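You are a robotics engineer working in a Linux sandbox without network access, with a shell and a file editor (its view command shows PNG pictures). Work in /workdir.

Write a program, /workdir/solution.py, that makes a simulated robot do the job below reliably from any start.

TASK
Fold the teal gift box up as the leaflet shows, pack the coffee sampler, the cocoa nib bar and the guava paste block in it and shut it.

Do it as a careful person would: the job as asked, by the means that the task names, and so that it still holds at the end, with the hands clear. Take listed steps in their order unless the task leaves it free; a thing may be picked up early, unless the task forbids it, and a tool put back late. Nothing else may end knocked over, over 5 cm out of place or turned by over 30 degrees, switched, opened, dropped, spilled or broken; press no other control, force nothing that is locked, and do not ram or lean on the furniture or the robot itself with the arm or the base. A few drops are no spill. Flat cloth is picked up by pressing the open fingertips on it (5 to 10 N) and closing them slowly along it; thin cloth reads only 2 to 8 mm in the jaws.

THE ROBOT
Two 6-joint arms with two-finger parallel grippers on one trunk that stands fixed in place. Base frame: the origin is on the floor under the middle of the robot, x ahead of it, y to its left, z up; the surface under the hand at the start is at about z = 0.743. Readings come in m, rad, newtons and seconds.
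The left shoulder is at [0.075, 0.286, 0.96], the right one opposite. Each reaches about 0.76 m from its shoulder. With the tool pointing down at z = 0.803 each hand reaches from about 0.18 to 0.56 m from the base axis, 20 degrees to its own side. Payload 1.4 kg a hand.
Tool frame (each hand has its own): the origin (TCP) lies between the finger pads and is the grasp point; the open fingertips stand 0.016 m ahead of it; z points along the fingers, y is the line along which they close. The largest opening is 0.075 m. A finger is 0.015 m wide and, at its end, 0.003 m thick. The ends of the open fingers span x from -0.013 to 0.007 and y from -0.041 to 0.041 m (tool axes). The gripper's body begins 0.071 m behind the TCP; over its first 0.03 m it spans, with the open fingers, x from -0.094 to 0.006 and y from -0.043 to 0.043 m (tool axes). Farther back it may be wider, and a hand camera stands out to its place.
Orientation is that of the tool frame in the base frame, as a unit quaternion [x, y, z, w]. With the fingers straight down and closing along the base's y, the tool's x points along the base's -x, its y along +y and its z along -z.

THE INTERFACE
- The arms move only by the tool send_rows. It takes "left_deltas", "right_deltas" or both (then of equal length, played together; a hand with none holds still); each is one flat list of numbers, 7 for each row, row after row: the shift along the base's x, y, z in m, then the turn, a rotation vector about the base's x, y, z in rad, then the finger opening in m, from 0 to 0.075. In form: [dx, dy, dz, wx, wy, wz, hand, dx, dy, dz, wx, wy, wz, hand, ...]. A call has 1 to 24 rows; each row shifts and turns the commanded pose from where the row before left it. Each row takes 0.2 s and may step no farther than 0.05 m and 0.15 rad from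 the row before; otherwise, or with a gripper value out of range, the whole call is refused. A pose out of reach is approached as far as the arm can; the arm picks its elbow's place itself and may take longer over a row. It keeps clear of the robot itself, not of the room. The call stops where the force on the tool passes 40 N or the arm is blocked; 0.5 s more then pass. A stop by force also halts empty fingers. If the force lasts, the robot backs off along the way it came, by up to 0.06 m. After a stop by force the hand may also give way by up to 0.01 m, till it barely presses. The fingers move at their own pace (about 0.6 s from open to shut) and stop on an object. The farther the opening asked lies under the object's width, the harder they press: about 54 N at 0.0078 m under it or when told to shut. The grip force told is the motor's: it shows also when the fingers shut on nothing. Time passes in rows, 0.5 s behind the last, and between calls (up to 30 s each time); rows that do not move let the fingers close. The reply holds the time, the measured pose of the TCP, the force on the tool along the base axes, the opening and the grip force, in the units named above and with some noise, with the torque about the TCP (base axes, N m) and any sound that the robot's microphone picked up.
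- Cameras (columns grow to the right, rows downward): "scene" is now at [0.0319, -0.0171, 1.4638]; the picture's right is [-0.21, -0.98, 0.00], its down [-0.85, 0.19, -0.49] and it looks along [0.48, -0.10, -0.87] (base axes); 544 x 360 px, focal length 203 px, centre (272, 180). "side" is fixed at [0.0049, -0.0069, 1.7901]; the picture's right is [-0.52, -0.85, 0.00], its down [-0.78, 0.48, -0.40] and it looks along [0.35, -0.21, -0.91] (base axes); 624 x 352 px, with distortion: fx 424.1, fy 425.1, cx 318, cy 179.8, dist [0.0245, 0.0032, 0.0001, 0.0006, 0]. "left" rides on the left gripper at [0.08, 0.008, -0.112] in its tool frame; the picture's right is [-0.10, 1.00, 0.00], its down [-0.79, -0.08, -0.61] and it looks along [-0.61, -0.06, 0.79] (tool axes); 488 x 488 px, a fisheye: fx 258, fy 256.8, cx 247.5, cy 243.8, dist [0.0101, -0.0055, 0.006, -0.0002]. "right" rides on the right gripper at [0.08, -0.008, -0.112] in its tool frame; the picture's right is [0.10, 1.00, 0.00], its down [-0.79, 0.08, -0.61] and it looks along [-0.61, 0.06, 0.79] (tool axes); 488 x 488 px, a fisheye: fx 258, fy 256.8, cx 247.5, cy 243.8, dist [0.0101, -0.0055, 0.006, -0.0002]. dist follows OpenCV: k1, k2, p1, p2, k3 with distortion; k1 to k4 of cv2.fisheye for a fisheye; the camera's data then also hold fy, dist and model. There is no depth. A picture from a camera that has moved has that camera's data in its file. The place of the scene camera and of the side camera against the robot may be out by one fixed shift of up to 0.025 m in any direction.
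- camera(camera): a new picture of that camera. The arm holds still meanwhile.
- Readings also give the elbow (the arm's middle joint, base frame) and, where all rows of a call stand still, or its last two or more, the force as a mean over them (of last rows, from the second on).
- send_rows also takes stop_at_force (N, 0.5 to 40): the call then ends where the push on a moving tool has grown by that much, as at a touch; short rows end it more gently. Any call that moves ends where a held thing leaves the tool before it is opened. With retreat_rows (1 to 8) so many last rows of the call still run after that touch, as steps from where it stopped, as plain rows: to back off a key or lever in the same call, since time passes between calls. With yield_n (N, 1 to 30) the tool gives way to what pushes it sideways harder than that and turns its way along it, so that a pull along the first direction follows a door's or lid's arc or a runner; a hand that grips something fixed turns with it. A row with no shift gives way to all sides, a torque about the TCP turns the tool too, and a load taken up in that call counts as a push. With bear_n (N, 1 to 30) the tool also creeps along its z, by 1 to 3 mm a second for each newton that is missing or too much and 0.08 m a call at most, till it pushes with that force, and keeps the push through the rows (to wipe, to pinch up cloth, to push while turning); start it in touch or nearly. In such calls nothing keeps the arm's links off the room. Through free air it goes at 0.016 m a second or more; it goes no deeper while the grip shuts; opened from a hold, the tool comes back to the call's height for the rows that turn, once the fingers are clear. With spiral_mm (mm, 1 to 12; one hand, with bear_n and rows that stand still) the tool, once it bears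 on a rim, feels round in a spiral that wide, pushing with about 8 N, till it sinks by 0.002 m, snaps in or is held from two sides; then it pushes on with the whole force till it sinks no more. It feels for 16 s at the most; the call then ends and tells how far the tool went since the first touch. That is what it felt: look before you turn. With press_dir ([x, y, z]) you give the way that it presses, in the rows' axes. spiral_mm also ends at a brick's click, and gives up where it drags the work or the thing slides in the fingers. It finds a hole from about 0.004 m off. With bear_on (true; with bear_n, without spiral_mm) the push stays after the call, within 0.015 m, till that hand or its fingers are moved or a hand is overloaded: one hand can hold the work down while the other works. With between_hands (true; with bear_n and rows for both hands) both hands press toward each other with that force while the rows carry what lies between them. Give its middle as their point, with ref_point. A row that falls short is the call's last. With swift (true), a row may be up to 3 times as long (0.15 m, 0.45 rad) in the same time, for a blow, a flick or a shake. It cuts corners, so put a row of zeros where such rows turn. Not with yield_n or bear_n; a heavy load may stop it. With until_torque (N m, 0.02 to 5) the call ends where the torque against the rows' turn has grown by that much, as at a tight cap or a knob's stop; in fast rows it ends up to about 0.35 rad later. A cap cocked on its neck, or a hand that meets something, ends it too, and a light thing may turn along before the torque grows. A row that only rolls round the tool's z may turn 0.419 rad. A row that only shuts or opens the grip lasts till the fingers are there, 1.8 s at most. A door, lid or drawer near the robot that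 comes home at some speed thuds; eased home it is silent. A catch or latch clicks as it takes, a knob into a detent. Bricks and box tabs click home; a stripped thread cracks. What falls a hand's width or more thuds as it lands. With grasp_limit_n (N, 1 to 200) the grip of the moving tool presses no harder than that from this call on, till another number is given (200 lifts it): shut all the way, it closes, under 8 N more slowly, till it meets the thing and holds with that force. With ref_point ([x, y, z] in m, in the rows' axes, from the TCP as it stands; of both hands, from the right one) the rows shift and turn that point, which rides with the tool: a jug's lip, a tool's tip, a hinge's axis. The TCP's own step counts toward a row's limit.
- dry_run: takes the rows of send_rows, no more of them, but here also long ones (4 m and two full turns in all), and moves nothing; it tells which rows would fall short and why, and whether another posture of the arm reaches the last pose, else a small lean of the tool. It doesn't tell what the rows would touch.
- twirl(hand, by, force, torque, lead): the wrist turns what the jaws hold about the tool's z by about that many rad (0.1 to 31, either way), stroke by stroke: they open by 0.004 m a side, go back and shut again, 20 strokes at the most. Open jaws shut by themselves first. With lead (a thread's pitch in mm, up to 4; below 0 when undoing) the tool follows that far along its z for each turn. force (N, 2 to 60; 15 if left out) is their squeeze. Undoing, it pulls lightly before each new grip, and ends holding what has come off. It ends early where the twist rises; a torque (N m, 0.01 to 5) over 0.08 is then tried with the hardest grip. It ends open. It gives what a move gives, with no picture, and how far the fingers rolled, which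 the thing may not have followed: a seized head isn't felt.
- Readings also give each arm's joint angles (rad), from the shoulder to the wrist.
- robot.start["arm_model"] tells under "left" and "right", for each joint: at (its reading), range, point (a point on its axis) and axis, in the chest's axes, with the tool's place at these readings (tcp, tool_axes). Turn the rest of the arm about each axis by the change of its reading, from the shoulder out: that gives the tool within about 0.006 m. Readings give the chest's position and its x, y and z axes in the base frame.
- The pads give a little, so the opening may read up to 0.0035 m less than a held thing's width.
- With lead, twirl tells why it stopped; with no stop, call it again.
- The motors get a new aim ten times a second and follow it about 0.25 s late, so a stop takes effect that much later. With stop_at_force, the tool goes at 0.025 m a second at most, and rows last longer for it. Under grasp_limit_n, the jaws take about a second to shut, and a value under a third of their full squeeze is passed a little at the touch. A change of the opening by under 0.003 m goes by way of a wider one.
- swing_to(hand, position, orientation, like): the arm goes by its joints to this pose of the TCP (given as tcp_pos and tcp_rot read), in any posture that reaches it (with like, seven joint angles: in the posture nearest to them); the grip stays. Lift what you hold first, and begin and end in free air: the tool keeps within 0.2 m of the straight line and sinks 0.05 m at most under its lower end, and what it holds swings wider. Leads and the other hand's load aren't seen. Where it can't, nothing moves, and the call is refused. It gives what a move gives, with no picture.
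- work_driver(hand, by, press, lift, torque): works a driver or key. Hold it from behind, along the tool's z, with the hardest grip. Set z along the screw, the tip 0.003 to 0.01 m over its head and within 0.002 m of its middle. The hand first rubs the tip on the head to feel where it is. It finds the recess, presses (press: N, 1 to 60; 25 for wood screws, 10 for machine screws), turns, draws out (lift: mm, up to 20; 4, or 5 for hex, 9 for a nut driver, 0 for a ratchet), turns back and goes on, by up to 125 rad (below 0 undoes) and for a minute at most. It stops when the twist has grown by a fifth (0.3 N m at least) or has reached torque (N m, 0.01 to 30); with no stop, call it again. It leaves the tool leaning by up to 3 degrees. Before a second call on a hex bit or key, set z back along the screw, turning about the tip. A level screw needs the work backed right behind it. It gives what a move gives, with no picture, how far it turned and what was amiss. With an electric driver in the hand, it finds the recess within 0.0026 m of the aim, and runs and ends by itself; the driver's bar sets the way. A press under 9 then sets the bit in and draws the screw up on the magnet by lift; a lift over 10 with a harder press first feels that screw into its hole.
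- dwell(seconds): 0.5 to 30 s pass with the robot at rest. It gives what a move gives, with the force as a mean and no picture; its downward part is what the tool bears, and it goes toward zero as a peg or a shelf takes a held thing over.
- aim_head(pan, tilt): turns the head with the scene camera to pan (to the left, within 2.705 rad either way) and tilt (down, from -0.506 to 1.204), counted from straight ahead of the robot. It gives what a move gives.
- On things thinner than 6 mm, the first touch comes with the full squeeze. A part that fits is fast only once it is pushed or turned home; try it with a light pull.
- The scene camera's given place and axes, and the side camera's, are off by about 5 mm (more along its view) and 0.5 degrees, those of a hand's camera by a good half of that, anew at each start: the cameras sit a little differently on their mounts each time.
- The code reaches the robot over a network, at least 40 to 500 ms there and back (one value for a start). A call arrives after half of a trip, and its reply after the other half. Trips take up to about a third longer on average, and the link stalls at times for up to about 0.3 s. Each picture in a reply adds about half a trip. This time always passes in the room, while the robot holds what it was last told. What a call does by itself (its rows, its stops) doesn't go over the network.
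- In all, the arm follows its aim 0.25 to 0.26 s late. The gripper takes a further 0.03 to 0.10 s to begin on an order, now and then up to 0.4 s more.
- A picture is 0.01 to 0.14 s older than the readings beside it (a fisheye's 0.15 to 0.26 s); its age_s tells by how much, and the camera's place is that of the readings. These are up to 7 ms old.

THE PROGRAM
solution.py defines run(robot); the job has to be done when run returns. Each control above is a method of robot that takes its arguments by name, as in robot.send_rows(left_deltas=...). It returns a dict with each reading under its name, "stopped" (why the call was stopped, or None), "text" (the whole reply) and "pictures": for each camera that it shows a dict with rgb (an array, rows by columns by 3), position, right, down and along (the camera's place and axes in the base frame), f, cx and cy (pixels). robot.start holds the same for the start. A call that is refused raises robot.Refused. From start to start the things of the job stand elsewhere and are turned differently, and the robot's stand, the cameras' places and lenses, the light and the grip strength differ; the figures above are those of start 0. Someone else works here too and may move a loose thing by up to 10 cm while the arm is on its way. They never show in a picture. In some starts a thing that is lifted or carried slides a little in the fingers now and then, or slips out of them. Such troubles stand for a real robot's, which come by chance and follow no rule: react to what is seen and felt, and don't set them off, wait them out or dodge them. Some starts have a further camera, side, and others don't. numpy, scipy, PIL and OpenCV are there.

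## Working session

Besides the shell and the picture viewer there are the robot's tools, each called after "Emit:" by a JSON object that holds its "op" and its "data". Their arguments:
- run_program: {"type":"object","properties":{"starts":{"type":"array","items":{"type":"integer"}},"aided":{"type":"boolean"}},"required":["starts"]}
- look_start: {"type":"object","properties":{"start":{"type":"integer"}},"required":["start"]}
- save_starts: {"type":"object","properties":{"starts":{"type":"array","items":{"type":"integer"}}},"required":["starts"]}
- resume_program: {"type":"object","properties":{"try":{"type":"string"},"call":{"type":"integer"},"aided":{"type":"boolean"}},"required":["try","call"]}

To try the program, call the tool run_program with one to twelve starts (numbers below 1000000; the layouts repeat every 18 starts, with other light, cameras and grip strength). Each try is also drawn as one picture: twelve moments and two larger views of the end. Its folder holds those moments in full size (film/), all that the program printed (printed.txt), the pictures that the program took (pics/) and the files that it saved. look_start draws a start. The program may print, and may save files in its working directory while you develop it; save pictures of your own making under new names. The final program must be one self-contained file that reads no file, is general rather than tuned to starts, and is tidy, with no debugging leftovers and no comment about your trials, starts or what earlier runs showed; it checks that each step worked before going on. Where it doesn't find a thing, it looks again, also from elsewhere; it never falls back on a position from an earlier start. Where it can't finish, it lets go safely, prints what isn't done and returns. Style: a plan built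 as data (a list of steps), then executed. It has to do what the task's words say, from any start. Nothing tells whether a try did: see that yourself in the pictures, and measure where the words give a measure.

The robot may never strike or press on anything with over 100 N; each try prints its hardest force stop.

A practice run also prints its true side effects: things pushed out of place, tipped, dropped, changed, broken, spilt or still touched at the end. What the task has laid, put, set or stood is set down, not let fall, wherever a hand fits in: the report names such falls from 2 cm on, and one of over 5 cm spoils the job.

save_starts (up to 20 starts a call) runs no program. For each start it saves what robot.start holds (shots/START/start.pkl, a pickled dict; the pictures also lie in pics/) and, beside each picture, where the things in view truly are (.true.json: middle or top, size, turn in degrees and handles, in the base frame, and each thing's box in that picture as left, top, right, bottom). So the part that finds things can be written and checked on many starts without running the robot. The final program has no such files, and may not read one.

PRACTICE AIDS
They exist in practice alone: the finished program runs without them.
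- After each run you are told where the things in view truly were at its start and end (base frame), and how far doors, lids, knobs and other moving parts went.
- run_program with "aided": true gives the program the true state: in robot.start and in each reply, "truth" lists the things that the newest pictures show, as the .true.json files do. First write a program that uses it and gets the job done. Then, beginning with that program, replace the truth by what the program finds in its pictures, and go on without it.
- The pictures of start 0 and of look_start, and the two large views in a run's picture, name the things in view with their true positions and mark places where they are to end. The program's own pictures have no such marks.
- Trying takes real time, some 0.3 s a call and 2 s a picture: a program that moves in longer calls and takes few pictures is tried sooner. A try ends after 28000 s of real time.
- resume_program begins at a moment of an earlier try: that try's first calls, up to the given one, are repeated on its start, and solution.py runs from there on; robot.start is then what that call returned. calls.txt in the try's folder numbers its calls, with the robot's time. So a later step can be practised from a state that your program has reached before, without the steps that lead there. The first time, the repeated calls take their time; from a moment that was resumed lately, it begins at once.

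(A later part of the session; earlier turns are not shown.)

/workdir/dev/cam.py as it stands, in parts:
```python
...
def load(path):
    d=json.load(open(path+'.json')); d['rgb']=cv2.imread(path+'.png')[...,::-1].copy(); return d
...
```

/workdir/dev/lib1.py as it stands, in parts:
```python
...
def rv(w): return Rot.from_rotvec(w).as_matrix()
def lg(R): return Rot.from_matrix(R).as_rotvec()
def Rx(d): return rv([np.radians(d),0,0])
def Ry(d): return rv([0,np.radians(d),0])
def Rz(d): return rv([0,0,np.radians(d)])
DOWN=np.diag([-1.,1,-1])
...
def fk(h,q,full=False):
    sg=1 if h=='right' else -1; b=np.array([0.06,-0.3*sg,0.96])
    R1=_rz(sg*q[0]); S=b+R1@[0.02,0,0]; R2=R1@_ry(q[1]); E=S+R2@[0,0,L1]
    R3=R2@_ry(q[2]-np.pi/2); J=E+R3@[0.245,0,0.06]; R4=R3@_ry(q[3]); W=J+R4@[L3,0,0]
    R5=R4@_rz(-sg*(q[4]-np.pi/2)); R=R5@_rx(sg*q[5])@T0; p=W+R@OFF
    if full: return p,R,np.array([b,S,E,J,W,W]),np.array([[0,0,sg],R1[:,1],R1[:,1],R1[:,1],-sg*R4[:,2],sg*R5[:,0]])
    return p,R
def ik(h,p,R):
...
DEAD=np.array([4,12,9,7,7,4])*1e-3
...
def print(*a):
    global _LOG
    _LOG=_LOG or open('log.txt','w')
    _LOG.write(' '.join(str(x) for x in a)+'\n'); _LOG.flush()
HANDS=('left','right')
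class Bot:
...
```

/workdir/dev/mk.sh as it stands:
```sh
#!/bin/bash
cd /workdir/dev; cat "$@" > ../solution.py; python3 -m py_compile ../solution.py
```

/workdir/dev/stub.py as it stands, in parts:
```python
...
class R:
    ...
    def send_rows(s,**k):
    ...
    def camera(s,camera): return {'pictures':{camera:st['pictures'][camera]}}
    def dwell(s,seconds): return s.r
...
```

```bash
cd /workdir/dev; python3 - <<'E'
s=open('lib1.py').read()
head=s[:s.index("HANDS=('left','right')")]
body='''HANDS=('left','right'); SG={'left':-1,'right':1}
KP=np.array([80,80,80,12,12,12.])
def give(h,q,F):
    p,R,O,A=fk(h,q,True); return np.cross(A,p+R[:,2]*0.016-O)@F/KP
class Bot:
    """Waypoint: (p,R,g,F): TCP pose, opening, force to apply."""
    def __init__(s,robot):
        s.rb=robot; s.r=dict(robot.start); s.cmd={}; s.des={}; s.off={}; s.n=0; s.rec=[]
        for h in HANDS:
            s.cmd[h]=s.meas(h); s.off[h]=np.zeros(6); s.des[h]=s.meas(h)+(float(np.clip(s.r[h+'_grip_width'],0,0.075)),np.zeros(3))
    def meas(s,h): return np.array(s.r[h+'_tcp_pos']),Rot.from_quat(s.r[h+'_tcp_rot']).as_matrix()
    def rows(s,h,poses,comp=1):
        p,R=s.cmd[h]; out=[]; q0=ik(h,*s.des[h][:2])[0]
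        for P in poses:
            q,m=ik(h,*P[:2])
            if m<0.02: raise RuntimeError(f'{h} out of reach {P[0]} {q} {m}')
            s.off[h]=np.clip(s.off[h]+10*(q-q0),-DEAD*comp,DEAD*comp); q0=q
            p1,R1=fk(h,q+s.off[h]+give(h,q,P[3]))
            d,w=p1-p,lg(R1@R.T); k=min(1,0.049/(np.linalg.norm(d)+1e-9),0.149/(np.linalg.norm(w)+1e-9))
            out+=list(d*k)+list(w*k)+[P[2]]; p,R=p+d*k,rv(w*k)@R
        s.cmd[h]=(p,R); s.des[h]=poses[-1]
        return [float(x) for x in out]
    def count(s,a,b,step): return int(max(np.linalg.norm(b[0]-a[0])/step,np.linalg.norm(lg(b[1]@a[1].T))/0.11,np.linalg.norm(b[3]-a[3])/8))+1
    def line(s,a,b,n):
        w=lg(b[1]@a[1].T)
        return [(a[0]+(b[0]-a[0])*k/n,rv(w*k/n)@a[1],a[2]+(b[2]-a[2])*k/n,a[3]+(b[3]-a[3])*k/n) for k in range(1,n+1)]
    def move(s,step=0.03,comp=1,kw={},**ways):
        P={h:[s.des[h]] for h in ways}
        for i in range(max(map(len,ways.values()))):
            T={h:w[min(i,len(w)-1)] for h,w in ways.items()}
            n=max(s.count(P[h][-1],T[h],step) for h in ways)
            for h in ways: P[h]+=s.line(P[h][-1],T[h],n)
        N=len(next(iter(P.values())))
        for i in range(1,N,24):
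            s.r=s.rb.send_rows(**{h+'_deltas':s.rows(h,P[h][i:i+24],comp) for h in ways},**kw)
            for h in ways: s.show(h)
            s.rec.append((list(ways),dict(s.cmd),dict(s.des),{k:v for k,v in s.r.items() if k not in('pictures','text')})); pickle.dump(s.rec,open('rec.pkl','wb'))
            if s.r['stopped'] or 'out of reach' in s.r['text']:
                for h in ways: s.cmd[h]=s.meas(h); s.des[h]=s.meas(h)+(s.des[h][2],np.zeros(3))
                return False
        return True
    def show(s,h):
        p,R=s.meas(h)
        note=[l[:200] for l in s.r['text'].split('\\n') if l and not l.startswith(('time','left_','right_','chest','head','left joints','right joints','stops so far'))]
        print(f"t={s.r['time']:.0f}",h[0],'err',np.round((p-s.des[h][0])*1000).astype(int),np.round(np.degrees(lg(R@s.des[h][1].T))).astype(int),'F',np.round(s.r[h+'_force']).astype(int),f"g{s.r[h+'_grip_width']*1000:.0f}",note or '')
    def truth(s): return {t['name'].replace('teal gift box ',''):t for t in s.r.get('truth') or []}
    def angles(s,tag=''):
        T=s.truth(); b=T.get('teal gift box'); sh=lambda n:''.join(w[0] for w in n.split()).upper() if ' ' in n else n
        print('    ',tag,b and (b['centre'],b['yaw'],b['tilt']),' '.join(f"{sh(n)}={t['now']:.0f}" for n,t in sorted(T.items()) if 'now' in t and abs(t['now'])>1.5))
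    def cam(s,name,tag=''):
        r=s.rb.camera(camera=name); c=r['pictures'][name]; s.r={**s.r,**r}
        s.n+=1; pickle.dump(s.r,open(f'shot{s.n:03d}_{tag}_{name}.pkl','wb')); return c
    def frame(s):
        t=s.truth().get('teal gift box')
        if t: s.B=Rz(t['yaw']); s.c=np.array(t['centre']); s.c[2]=0.743
    def W(s,h,X,Y,Z,lean=0,roll=0,fwd=0,g=0,f=0,F=(0,0,0),yaw=0):
        """X is measured toward the hand's own side; f picks the fingertip (+1: outer in roll 0, far in roll 90)."""
        k=SG[h]; R=s.B@Rz(k*yaw)@Rx(fwd)@Ry(k*lean)@Rz(90+k*roll)@DOWN
        p=s.c+s.B@[k*X/1e3,Y/1e3,Z/1e3]-R@[-0.0025,-k*f*(g/2e3+0.001),0.016]
        return p,R,g/1e3,s.B@(np.array(F,float)*[k,1,1])
'''
open('lib2.py','w').write(head+body)
E
cat > e7.py <<'E'
def run(robot):
    b=Bot(robot); b.frame(); W=b.W
    L=lambda *a,**k:W('left',*a,**k); Rr=lambda *a,**k:W('right',*a,**k)
    H=dict(lean=30,roll=90,g=60); S=dict(lean=52,g=50,f=1)
    def hold(X,Y):
        b.move(left=[L(X,Y,50,**H)]); b.move(left=[L(X,Y,3,**H),L(X,Y,3,F=(0,0,-16),**H)],step=0.015)
    b.move(right=[Rr(170,-95,60,**S)]); hold(45,10); b.angles('held')
    Y=-92
    b.move(right=[Rr(157,Y,15,**S),Rr(157,Y,0,F=(0,0,-2),**S)],step=0.012); b.cam('right','a')
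    b.move(right=[Rr(150,Y,0,F=(-8,0,-2),**S)],step=0.003); b.angles('pre')
    arc=[Rr(95+55*np.cos(a),Y,55*np.sin(a),F=(-7*np.cos(a),0,-7*np.sin(a)+2),**S) for a in np.radians([12,25,40,55])]
    b.move(right=arc); b.angles('arc'); b.cam('right','b')
    b.move(right=[Rr(165,Y,45,**S),Rr(165,Y,6,**S)]); b.angles('rest')
    b.move(right=[Rr(110,Y,5,**S)],step=0.012); b.angles('in'); b.cam('right','c')
    for X,y,Z in((97,Y,14),(85,Y,22),(80,Y+5,35)):
        b.move(right=[Rr(X,y,Z,**S)],step=0.008); b.angles('lift')
    b.cam('right','d')
    b.move(right=[Rr(80,-75,40,**S)],step=0.008); b.angles('lift')
    b.move(right=[Rr(80,-130,45,**S)]); b.angles('rest'); b.cam('right','e')
    Q=dict(lean=35,roll=60,g=0)
    b.move(right=[Rr(70,-135,45,**Q),Rr(70,-125,25,**Q)]); b.angles('behind')
    for y,Z in((-90,30),(-66,40)):
        b.move(right=[Rr(70,y,Z,**Q)],step=0.012); b.angles('push')
    b.move(right=[Rr(70,-120,40,**Q)]); b.angles('rest')
    b.move(right=[Rr(70,-66,40,**Q)],step=0.015); b.angles('push'); b.r=robot.dwell(seconds=10); b.angles('10s')
    b.move(right=[Rr(70,-120,40,**Q)]); b.angles('rest')
    b.move(left=[L(45,35,40,**{**H,'g':40}),L(45,35,3,F=(0,0,-16),**{**H,'g':40})],step=0.015)
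    b.move(right=[Rr(70,-66,40,**Q)],step=0.015)
    for y,Z in((-40,38),(-28,25),(-20,12),(-20,2)):
        b.move(right=[Rr(70,y,Z,**Q)],step=0.012); b.angles('push')
    b.cam('right','f')
    b.move(right=[Rr(70,-40,50,**Q),Rr(70,-110,70,**Q)]); b.angles('rest'); b.cam('right','g')
    b.r=robot.dwell(seconds=5); b.angles('5s')
E
./mk.sh lib2.py e7.py; python3 stub.py 9
```

```text
ok 40.40000000000001
```

Emit:
{"op": "run_program", "data": {"starts": [9], "aided": true}}

```text
start 9: the program ran to its end; ended at 55 s after 35 calls; force stops 1, the hardest at 40 N; side effects: giftbox is still touched; picture: runs/013_start9/film.png
truly, at the start (base frame, m): teal gift box middle [0.366, -0.004, 0.744], turned -89.0 degrees; coffee sampler middle [0.4, 0.327, 0.753], turned 143.0 degrees; teal gift box inside top [0.37, -0.004, 0.746], turned -89.0 degrees; cocoa nib bar middle [0.624, 0.332, 0.751], turned 88.0 degrees; guava paste block middle [0.538, -0.268, 0.751], turned -2.0 degrees; teal gift box right front ear middle [0.276, -0.128, 0.744], turned to -0.0 degrees (shut 90.0, open 0.0); teal gift box front wall middle [0.273, -0.006, 0.744], turned to 0.0 degrees (shut 90.0, open 0.0); teal gift box left front ear middle [0.272, 0.117, 0.744], turned to -0.0 degrees (shut 90.0, open 0.0); teal gift box left wall top middle [0.364, 0.163, 0.744], turned to 0.0 degrees (shut 90.0, open 0.0); teal gift box left outer wall middle [0.364, 0.127, 0.744], turned to 0.0 degrees (shut 90.0, open 0.0); teal gift box left inner wall middle [0.363, 0.198, 0.744], turned to 0.0 degrees (shut 90.0, open 0.0); teal gift box right outer wall middle [0.369, -0.135, 0.744], turned to 0.0 degrees (shut 90.0, open 0.0); teal gift box right wall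 top middle [0.369, -0.171, 0.744], turned to 0.0 degrees (shut 90.0, open 0.0); teal gift box right inner wall middle [0.37, -0.206, 0.744], turned to 0.0 degrees (shut 90.0, open 0.0); teal gift box left back ear middle [0.457, 0.12, 0.744], turned to 0.0 degrees (shut 90.0, open 0.0); teal gift box right back ear middle [0.461, -0.125, 0.744], turned to 0.0 degrees (shut 90.0, open 0.0)
truly, at the end (base frame, m): teal gift box middle [0.368, 0.003, 0.744], turned -91.0 degrees; coffee sampler middle [0.4, 0.327, 0.753], turned 143.0 degrees; teal gift box inside top [0.372, 0.002, 0.746], turned -91.0 degrees; cocoa nib bar middle [0.624, 0.332, 0.751], turned 88.0 degrees; guava paste block middle [0.538, -0.268, 0.751], turned -2.0 degrees; teal gift box right front ear middle [0.273, -0.118, 0.745], turned to 0.0 degrees (shut 90.0, open 0.0); teal gift box back wall middle [0.462, 0.001, 0.744], turned to 0.0 degrees (shut 90.0, open 0.0); teal gift box left outer wall middle [0.37, 0.134, 0.744], turned to 0.0 degrees (shut 90.0, open 0.0); teal gift box left back ear middle [0.463, 0.123, 0.745], turned to 0.1 degrees (shut 90.0, open 0.0); teal gift box left wall top middle [0.371, 0.169, 0.745], turned to 0.0 degrees (shut 90.0, open 0.0); teal gift box front wall middle [0.274, 0.004, 0.745], turned to 0.0 degrees (shut 90.0, open 0.0); teal gift box right outer wall middle [0.366, -0.128, 0.745], turned to 0.0 degrees (shut 90.0, open 0.0); teal gift box left front ear middle [0.278, 0.127, 0.745], turned to 0.0 degrees (shut 90.0, open 0.0); teal gift box right wall top middle [0.365, -0.164, 0.745], turned to -0.0 degrees (shut 90.0, open 0.0); teal gift box left inner wall middle [0.372, 0.205, 0.745], turned to -0.0 degrees (shut 90.0, open 0.0);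 teal gift box lid middle [0.555, -0.001, 0.744], turned to -0.0 degrees (shut 90.0, open 0.0)
truly, parts that move: teal gift box right front ear turns from 90 (shut) to 0 (open) degrees: -0 at the start, -0 to -0 on the way, 0 at the end; teal gift box front wall turns from 90 (shut) to 0 (open) degrees: 0 at the start, 0 to 0 on the way, 0 at the end; teal gift box left front ear turns from 90 (shut) to 0 (open) degrees: -0 at the start, -0 to -0 on the way, 0 at the end; teal gift box left wall top turns from 90 (shut) to 0 (open) degrees: 0 at the start, 0 to 0 on the way, 0 at the end; teal gift box left outer wall turns from 90 (shut) to 0 (open) degrees: 0 at the start, 0 to 0 on the way, 0 at the end; teal gift box left inner wall turns from 90 (shut) to 0 (open) degrees: 0 at the start, 0 to 0 on the way, -0 at the end; teal gift box right outer wall turns from 90 (shut) to 0 (open) degrees: 0 at the start, 0 to 0.1 on the way, 0 at the end; teal gift box right wall top turns from 90 (shut) to 0 (open) degrees: 0 at the start, 0 to 0 on the way, -0 at the end
```

```bash
cd /workdir/dev; cat > lg.sh <<'E'
#!/bin/bash
d=$(ls -d /workdir/runs/* | tail -1); cut -c1-${1:-220} $d/log.txt
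E
chmod +x lg.sh; ./lg.sh | head -24; python3 v.py - 4 0.8 1-4
```

```text
t=2 r err [-3  0 -2] [0 1 0] F [0 2 2] g50 
t=6 l err [-1  2 -1] [0 0 0] F [-4  1  1] g60 
t=8 l err [-2  3  5] [0 0 0] F [-5  2 22] g60 
     held ([0.366, -0.004, 0.744], -89.0, 0) 
t=10 r err [-4 -1  5] [ 0  2 -1] F [-2 -2 11] g50 
t=12 r err [-4  1  6] [0 1 0] F [ 0 -7  5] g50 
     pre ([0.366, -0.003, 0.744], -89.0, 0) 
t=13 r err [-3  1 -5] [0 0 1] F [ 4 -1 -4] g50 
     arc ([0.366, -0.003, 0.744], -89.0, 0) 
t=14 r err [-3 -1 -1] [0 0 0] F [ 0 -2  6] g50 
     rest ([0.366, -0.003, 0.744], -89.0, 0) 
t=16 r err [  1 -44   1] [-1  0 -1] F [-2  1  1] g50 ['stopped in row 3 (right hand): the force on the tool passed its limit at 40 N (the readings are from after the stop); the commanded pose is now the measured one']
     in ([0.367, -0.004, 0.744], -90.0, 0) 
t=18 r err [-5  0  0] [0 1 0] F [-1 -1  0] g50 
     lift ([0.368, 0.003, 0.745], -91.0, 0) 
t=19 r err [-5 -1 -1] [0 1 0] F [-1 -1 -2] g50 
     lift ([0.368, 0.003, 0.745], -91.0, 0) 
t=20 r err [-1  1  1] [0 0 0] F [ 0 -1 -3] g50 
     lift ([0.368, 0.003, 0.744], -91.0, 0) 
t=21 r err [0 0 1] [0 0 0] F [-4  0  0] g50 
     lift ([0.368, 0.003, 0.744], -91.0, 0) 
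t=22 r err [-3 -1  1] [1 0 0] F [ 5 -1 -4] g50 
     rest ([0.368, 0.003, 0.744], -91.0, 0) 
t=25 r err [-3  1 -1] [0 1 0] F [-4 -2  2] g0 
```

View /workdir/pics/a.png

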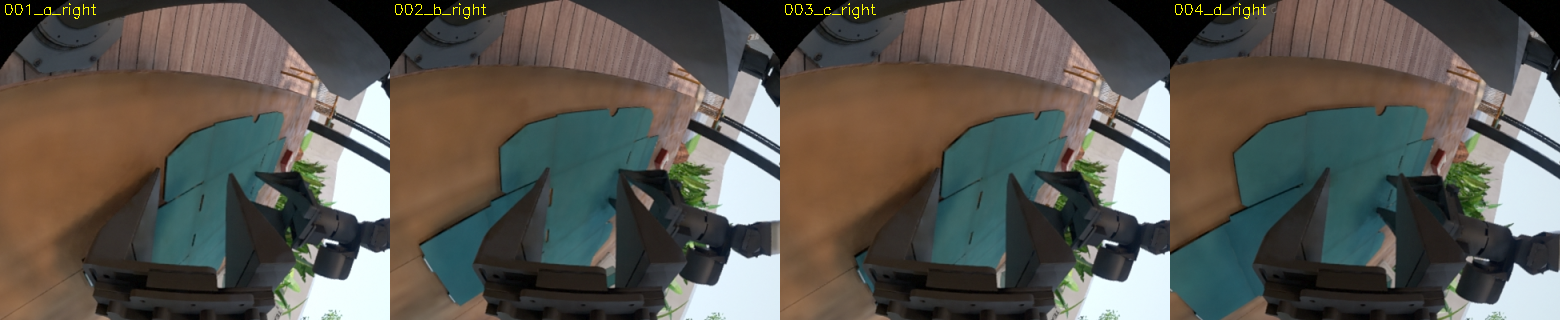

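```bash
cd /workdir/dev; cat > e8.py <<'E'
def run(robot):
    b=Bot(robot); b.frame(); W=b.W; b.show=lambda h:None
    L=lambda *a,**k:W('left',*a,**k); Rr=lambda *a,**k:W('right',*a,**k)
    H=dict(lean=30,roll=90,g=60)
    b.move(right=[Rr(170,-95,60,lean=52,g=50,f=1)])
    b.move(left=[L(45,-20,50,**H)]); b.move(left=[L(45,-20,3,**H),L(45,-20,3,F=(0,0,-16),**H)],step=0.015)
    Y=-85
    def at(g):
        p,R=b.meas('right'); return np.round(b.B.T@(p+R@[-0.0025,-(g/2e3+0.001),0.016]-b.c)*1000,1)
    for lean,fwd,yaw,pre in((52,0,0,13),(52,8,0,13),(52,-8,0,13),(35,0,0,13),(35,8,-10,13),(35,-8,10,13),(20,8,-10,13),(60,0,0,13),(52,0,0,7),(45,0,0,20)):
        S=dict(lean=lean,fwd=fwd,yaw=yaw,g=60,f=1); out=[]
        def rep(): out.append(f"{at(60)[[0,2]]} {b.truth()['right front ear']['now']}")
        b.move(right=[Rr(157,Y,22,**S)]);b.move(right=[Rr(157,Y,2,**S)],step=0.008); rep()
        if lean==52 and pre==13: b.cam('right','a')
        z=at(60)[2]
        b.move(right=[Rr(150,Y,z,F=(-pre,0,-3),**S)],step=0.003); rep()
        b.move(right=[Rr(150,Y,z,F=(-pre,0,f),**S) for f in(-2,-1,0,1)]); rep()
        for dz in(5,11):
            b.move(right=[Rr(150,Y,z+dz,F=(-pre,0,1),**S)],step=0.003); rep()
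        b.r=robot.dwell(seconds=1.5); rep()
        print(lean,fwd,yaw,pre,' | '.join(out))
        b.move(right=[Rr(160,Y,z+11,**S)]); b.angles(); b.frame()
E
./mk.sh lib2.py e8.py; python3 stub.py 9
```

```text
ok 98.09999999999991
```

Emit:
{"op": "run_program", "data": {"starts": [9], "aided": true}}

```text
start 9: the program ran to its end; ended at 108 s after 86 calls; force stops 0; side effects: giftbox is still touched; picture: runs/014_start9/film.png
truly, at the start (base frame, m): teal gift box middle [0.366, -0.004, 0.744], turned -89.0 degrees; coffee sampler middle [0.4, 0.327, 0.753], turned 143.0 degrees; teal gift box inside top [0.37, -0.004, 0.746], turned -89.0 degrees; cocoa nib bar middle [0.624, 0.332, 0.751], turned 88.0 degrees; guava paste block middle [0.538, -0.268, 0.751], turned -2.0 degrees; teal gift box right front ear middle [0.276, -0.128, 0.744], turned to -0.0 degrees (shut 90.0, open 0.0); teal gift box front wall middle [0.273, -0.006, 0.744], turned to 0.0 degrees (shut 90.0, open 0.0); teal gift box left front ear middle [0.272, 0.117, 0.744], turned to -0.0 degrees (shut 90.0, open 0.0); teal gift box left wall top middle [0.364, 0.163, 0.744], turned to 0.0 degrees (shut 90.0, open 0.0); teal gift box left outer wall middle [0.364, 0.127, 0.744], turned to 0.0 degrees (shut 90.0, open 0.0); teal gift box left inner wall middle [0.363, 0.198, 0.744], turned to 0.0 degrees (shut 90.0, open 0.0); teal gift box right outer wall middle [0.369, -0.135, 0.744], turned to 0.0 degrees (shut 90.0, open 0.0); teal gift box right wall top middle [0.369, -0.171, 0.744], turned to 0.0 degrees (shut 90.0, open 0.0); teal gift box right inner wall middle [0.37, -0.206, 0.744], turned to 0.0 degrees (shut 90.0, open 0.0); teal gift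 box left back ear middle [0.457, 0.12, 0.744], turned to 0.0 degrees (shut 90.0, open 0.0); teal gift box right back ear middle [0.461, -0.125, 0.744], turned to 0.0 degrees (shut 90.0, open 0.0)
truly, at the end (base frame, m): teal gift box middle [0.366, 0.001, 0.744], turned -93.0 degrees; coffee sampler middle [0.4, 0.327, 0.753], turned 143.0 degrees; teal gift box inside top [0.37, 0.001, 0.746], turned -93.0 degrees; cocoa nib bar middle [0.624, 0.332, 0.751], turned 88.0 degrees; guava paste block middle [0.538, -0.268, 0.751], turned -2.0 degrees; teal gift box right front ear middle [0.268, -0.117, 0.745], turned to -0.0 degrees (shut 90.0, open 0.0); teal gift box left outer wall middle [0.372, 0.132, 0.745], turned to 0.0 degrees (shut 90.0, open 0.0); teal gift box front wall middle [0.272, 0.005, 0.745], turned to 0.0 degrees (shut 90.0, open 0.0); teal gift box left front ear middle [0.279, 0.127, 0.745], turned to 0.0 degrees (shut 90.0, open 0.0); teal gift box right outer wall middle [0.36, -0.13, 0.745], turned to 0.1 degrees (shut 90.0, open 0.0); teal gift box right wall top middle [0.358, -0.166, 0.745], turned to -0.0 degrees (shut 90.0, open 0.0); teal gift box left wall top middle [0.374, 0.167, 0.745], turned to -0.0 degrees (shut 90.0, open 0.0); teal gift box right inner wall middle [0.357, -0.201, 0.745], turned to -0.0 degrees (shut 90.0, open 0.0); teal gift box left back ear middle [0.464, 0.119, 0.745], turned to 0.1 degrees (shut 90.0, open 0.0); teal gift box back wall middle [0.46, -0.004, 0.744], turned to 0.0 degrees (shut 90.0, open 0.0); teal gift box left inner wall middle [0.375, 0.203, 0.745], turned to -0.0 degrees (shut 90.0, open 0.0)
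truly, parts that move: teal gift box right front ear turns from 90 (shut) to 0 (open) degrees: -0 at the start, -0.1 to 12.9 on the way, -0 at the end; teal gift box front wall turns from 90 (shut) to 0 (open) degrees: 0 at the start, 0 to 0.1 on the way, 0 at the end; teal gift box left front ear turns from 90 (shut) to 0 (open) degrees: -0 at the start, -0 to -0 on the way, 0 at the end; teal gift box left wall top turns from 90 (shut) to 0 (open) degrees: 0 at the start, 0 to 0 on the way, -0 at the end; teal gift box left outer wall turns from 90 (shut) to 0 (open) degrees: 0 at the start, 0 to 0 on the way, 0 at the end; teal gift box left inner wall turns from 90 (shut) to 0 (open) degrees: 0 at the start, 0 to 0 on the way, -0 at the end; teal gift box right outer wall turns from 90 (shut) to 0 (open) degrees: 0 at the start, 0 to 0.1 on the way, 0.1 at the end; teal gift box right wall top turns from 90 (shut) to 0 (open) degrees: 0 at the start, 0 to 0 on the way, -0 at the end
```

```bash
cd /workdir/dev; ./lg.sh
```

```text
52 0 0 13 [156.6   5. ] -0.0 | [147.8   7.7] -0.1 | [145.    8.4] -0.0 | [128.   25.1] -0.0 | [127.5  32. ] -0.0 | [127.4  32.1] -0.0
      ([0.366, -0.002, 0.744], -90.0, 0) 
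52 8 0 13 [157.3  21.9] -0.0 | [155.6  22.6] -0.0 | [155.6  22.6] -0.0 | [127.8  44.1] -0.0 | [126.1  51.7] -0.0 | [126.   52.2] -0.0
      ([0.366, -0.002, 0.744], -90.0, 0) 
52 -8 0 13 [155.4   5.4] -0.0 | [146.   7.] -0.0 | [144.5   9.1] 1.6 | [143.9  12.9] 5.4 | [142.8  20.2] 12.7 | [142.7  20.4] 12.9
      ([0.366, 0.0, 0.744], -92.0, 0) 
35 0 0 13 [157.3   4.2] -0.0 | [116.5  21.1] -0.0 | [109.9  26.6] -0.0 | [110.7  32.3] -0.0 | [111.3  37.5] -0.0 | [111.3  37.5] -0.0
      ([0.366, 0.0, 0.744], -92.0, 0) 
35 8 -10 13 [156.3  22.4] -0.0 | [121.7  35.1] -0.0 | [113.4  42.5] -0.0 | [110.4  55.4] -0.0 | [110.2  61.7] -0.0 | [110.1  61.7] -0.0
      ([0.366, 0.0, 0.744], -92.0, 0) 
35 -8 10 13 [157.2   3.9] -0.0 | [145.7   5.7] 0.1 | [145.1   7.9] 1.9 | [116.5  25.9] -0.0 | [110.7  34.3] -0.0 | [110.6  34.4] -0.0
      ([0.366, 0.001, 0.744], -93.0, 0) 
20 8 -10 13 [157.5  15.2] -0.0 | [100.6  31.4] -0.0 | [93.7 35.1] -0.0 | [89.  47.2] -0.0 | [89.8 51.2] -0.0 | [89.7 51.3] -0.0
      ([0.366, 0.001, 0.744], -93.0, 0) 
60 0 0 13 [160.   18.3] -0.0 | [159.8  18.4] -0.0 | [159.8  18.4] -0.0 | [132.   39.4] -0.0 | [131.6  46.7] -0.0 | [131.8  46.8] -0.0
      ([0.366, 0.001, 0.744], -93.0, 0) 
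52 0 0 7 [156.1  16.6] -0.0 | [156.1  16.6] -0.0 | [138.7  23.1] -0.0 | [139.3  27.9] -0.0 | [138.7  34.4] -0.0 | [138.7  34.4] -0.0
      ([0.366, 0.001, 0.744], -93.0, 0) 
45 0 0 20 [159.7  10.8] -0.0 | [114.3  30.3] -0.0 | [107.8  36.9] -0.0 | [107.   47.4] -0.0 | [106.6  53.1] -0.0 | [106.6  53.1] -0.0
      ([0.366, 0.001, 0.744], -93.0, 0) 
```

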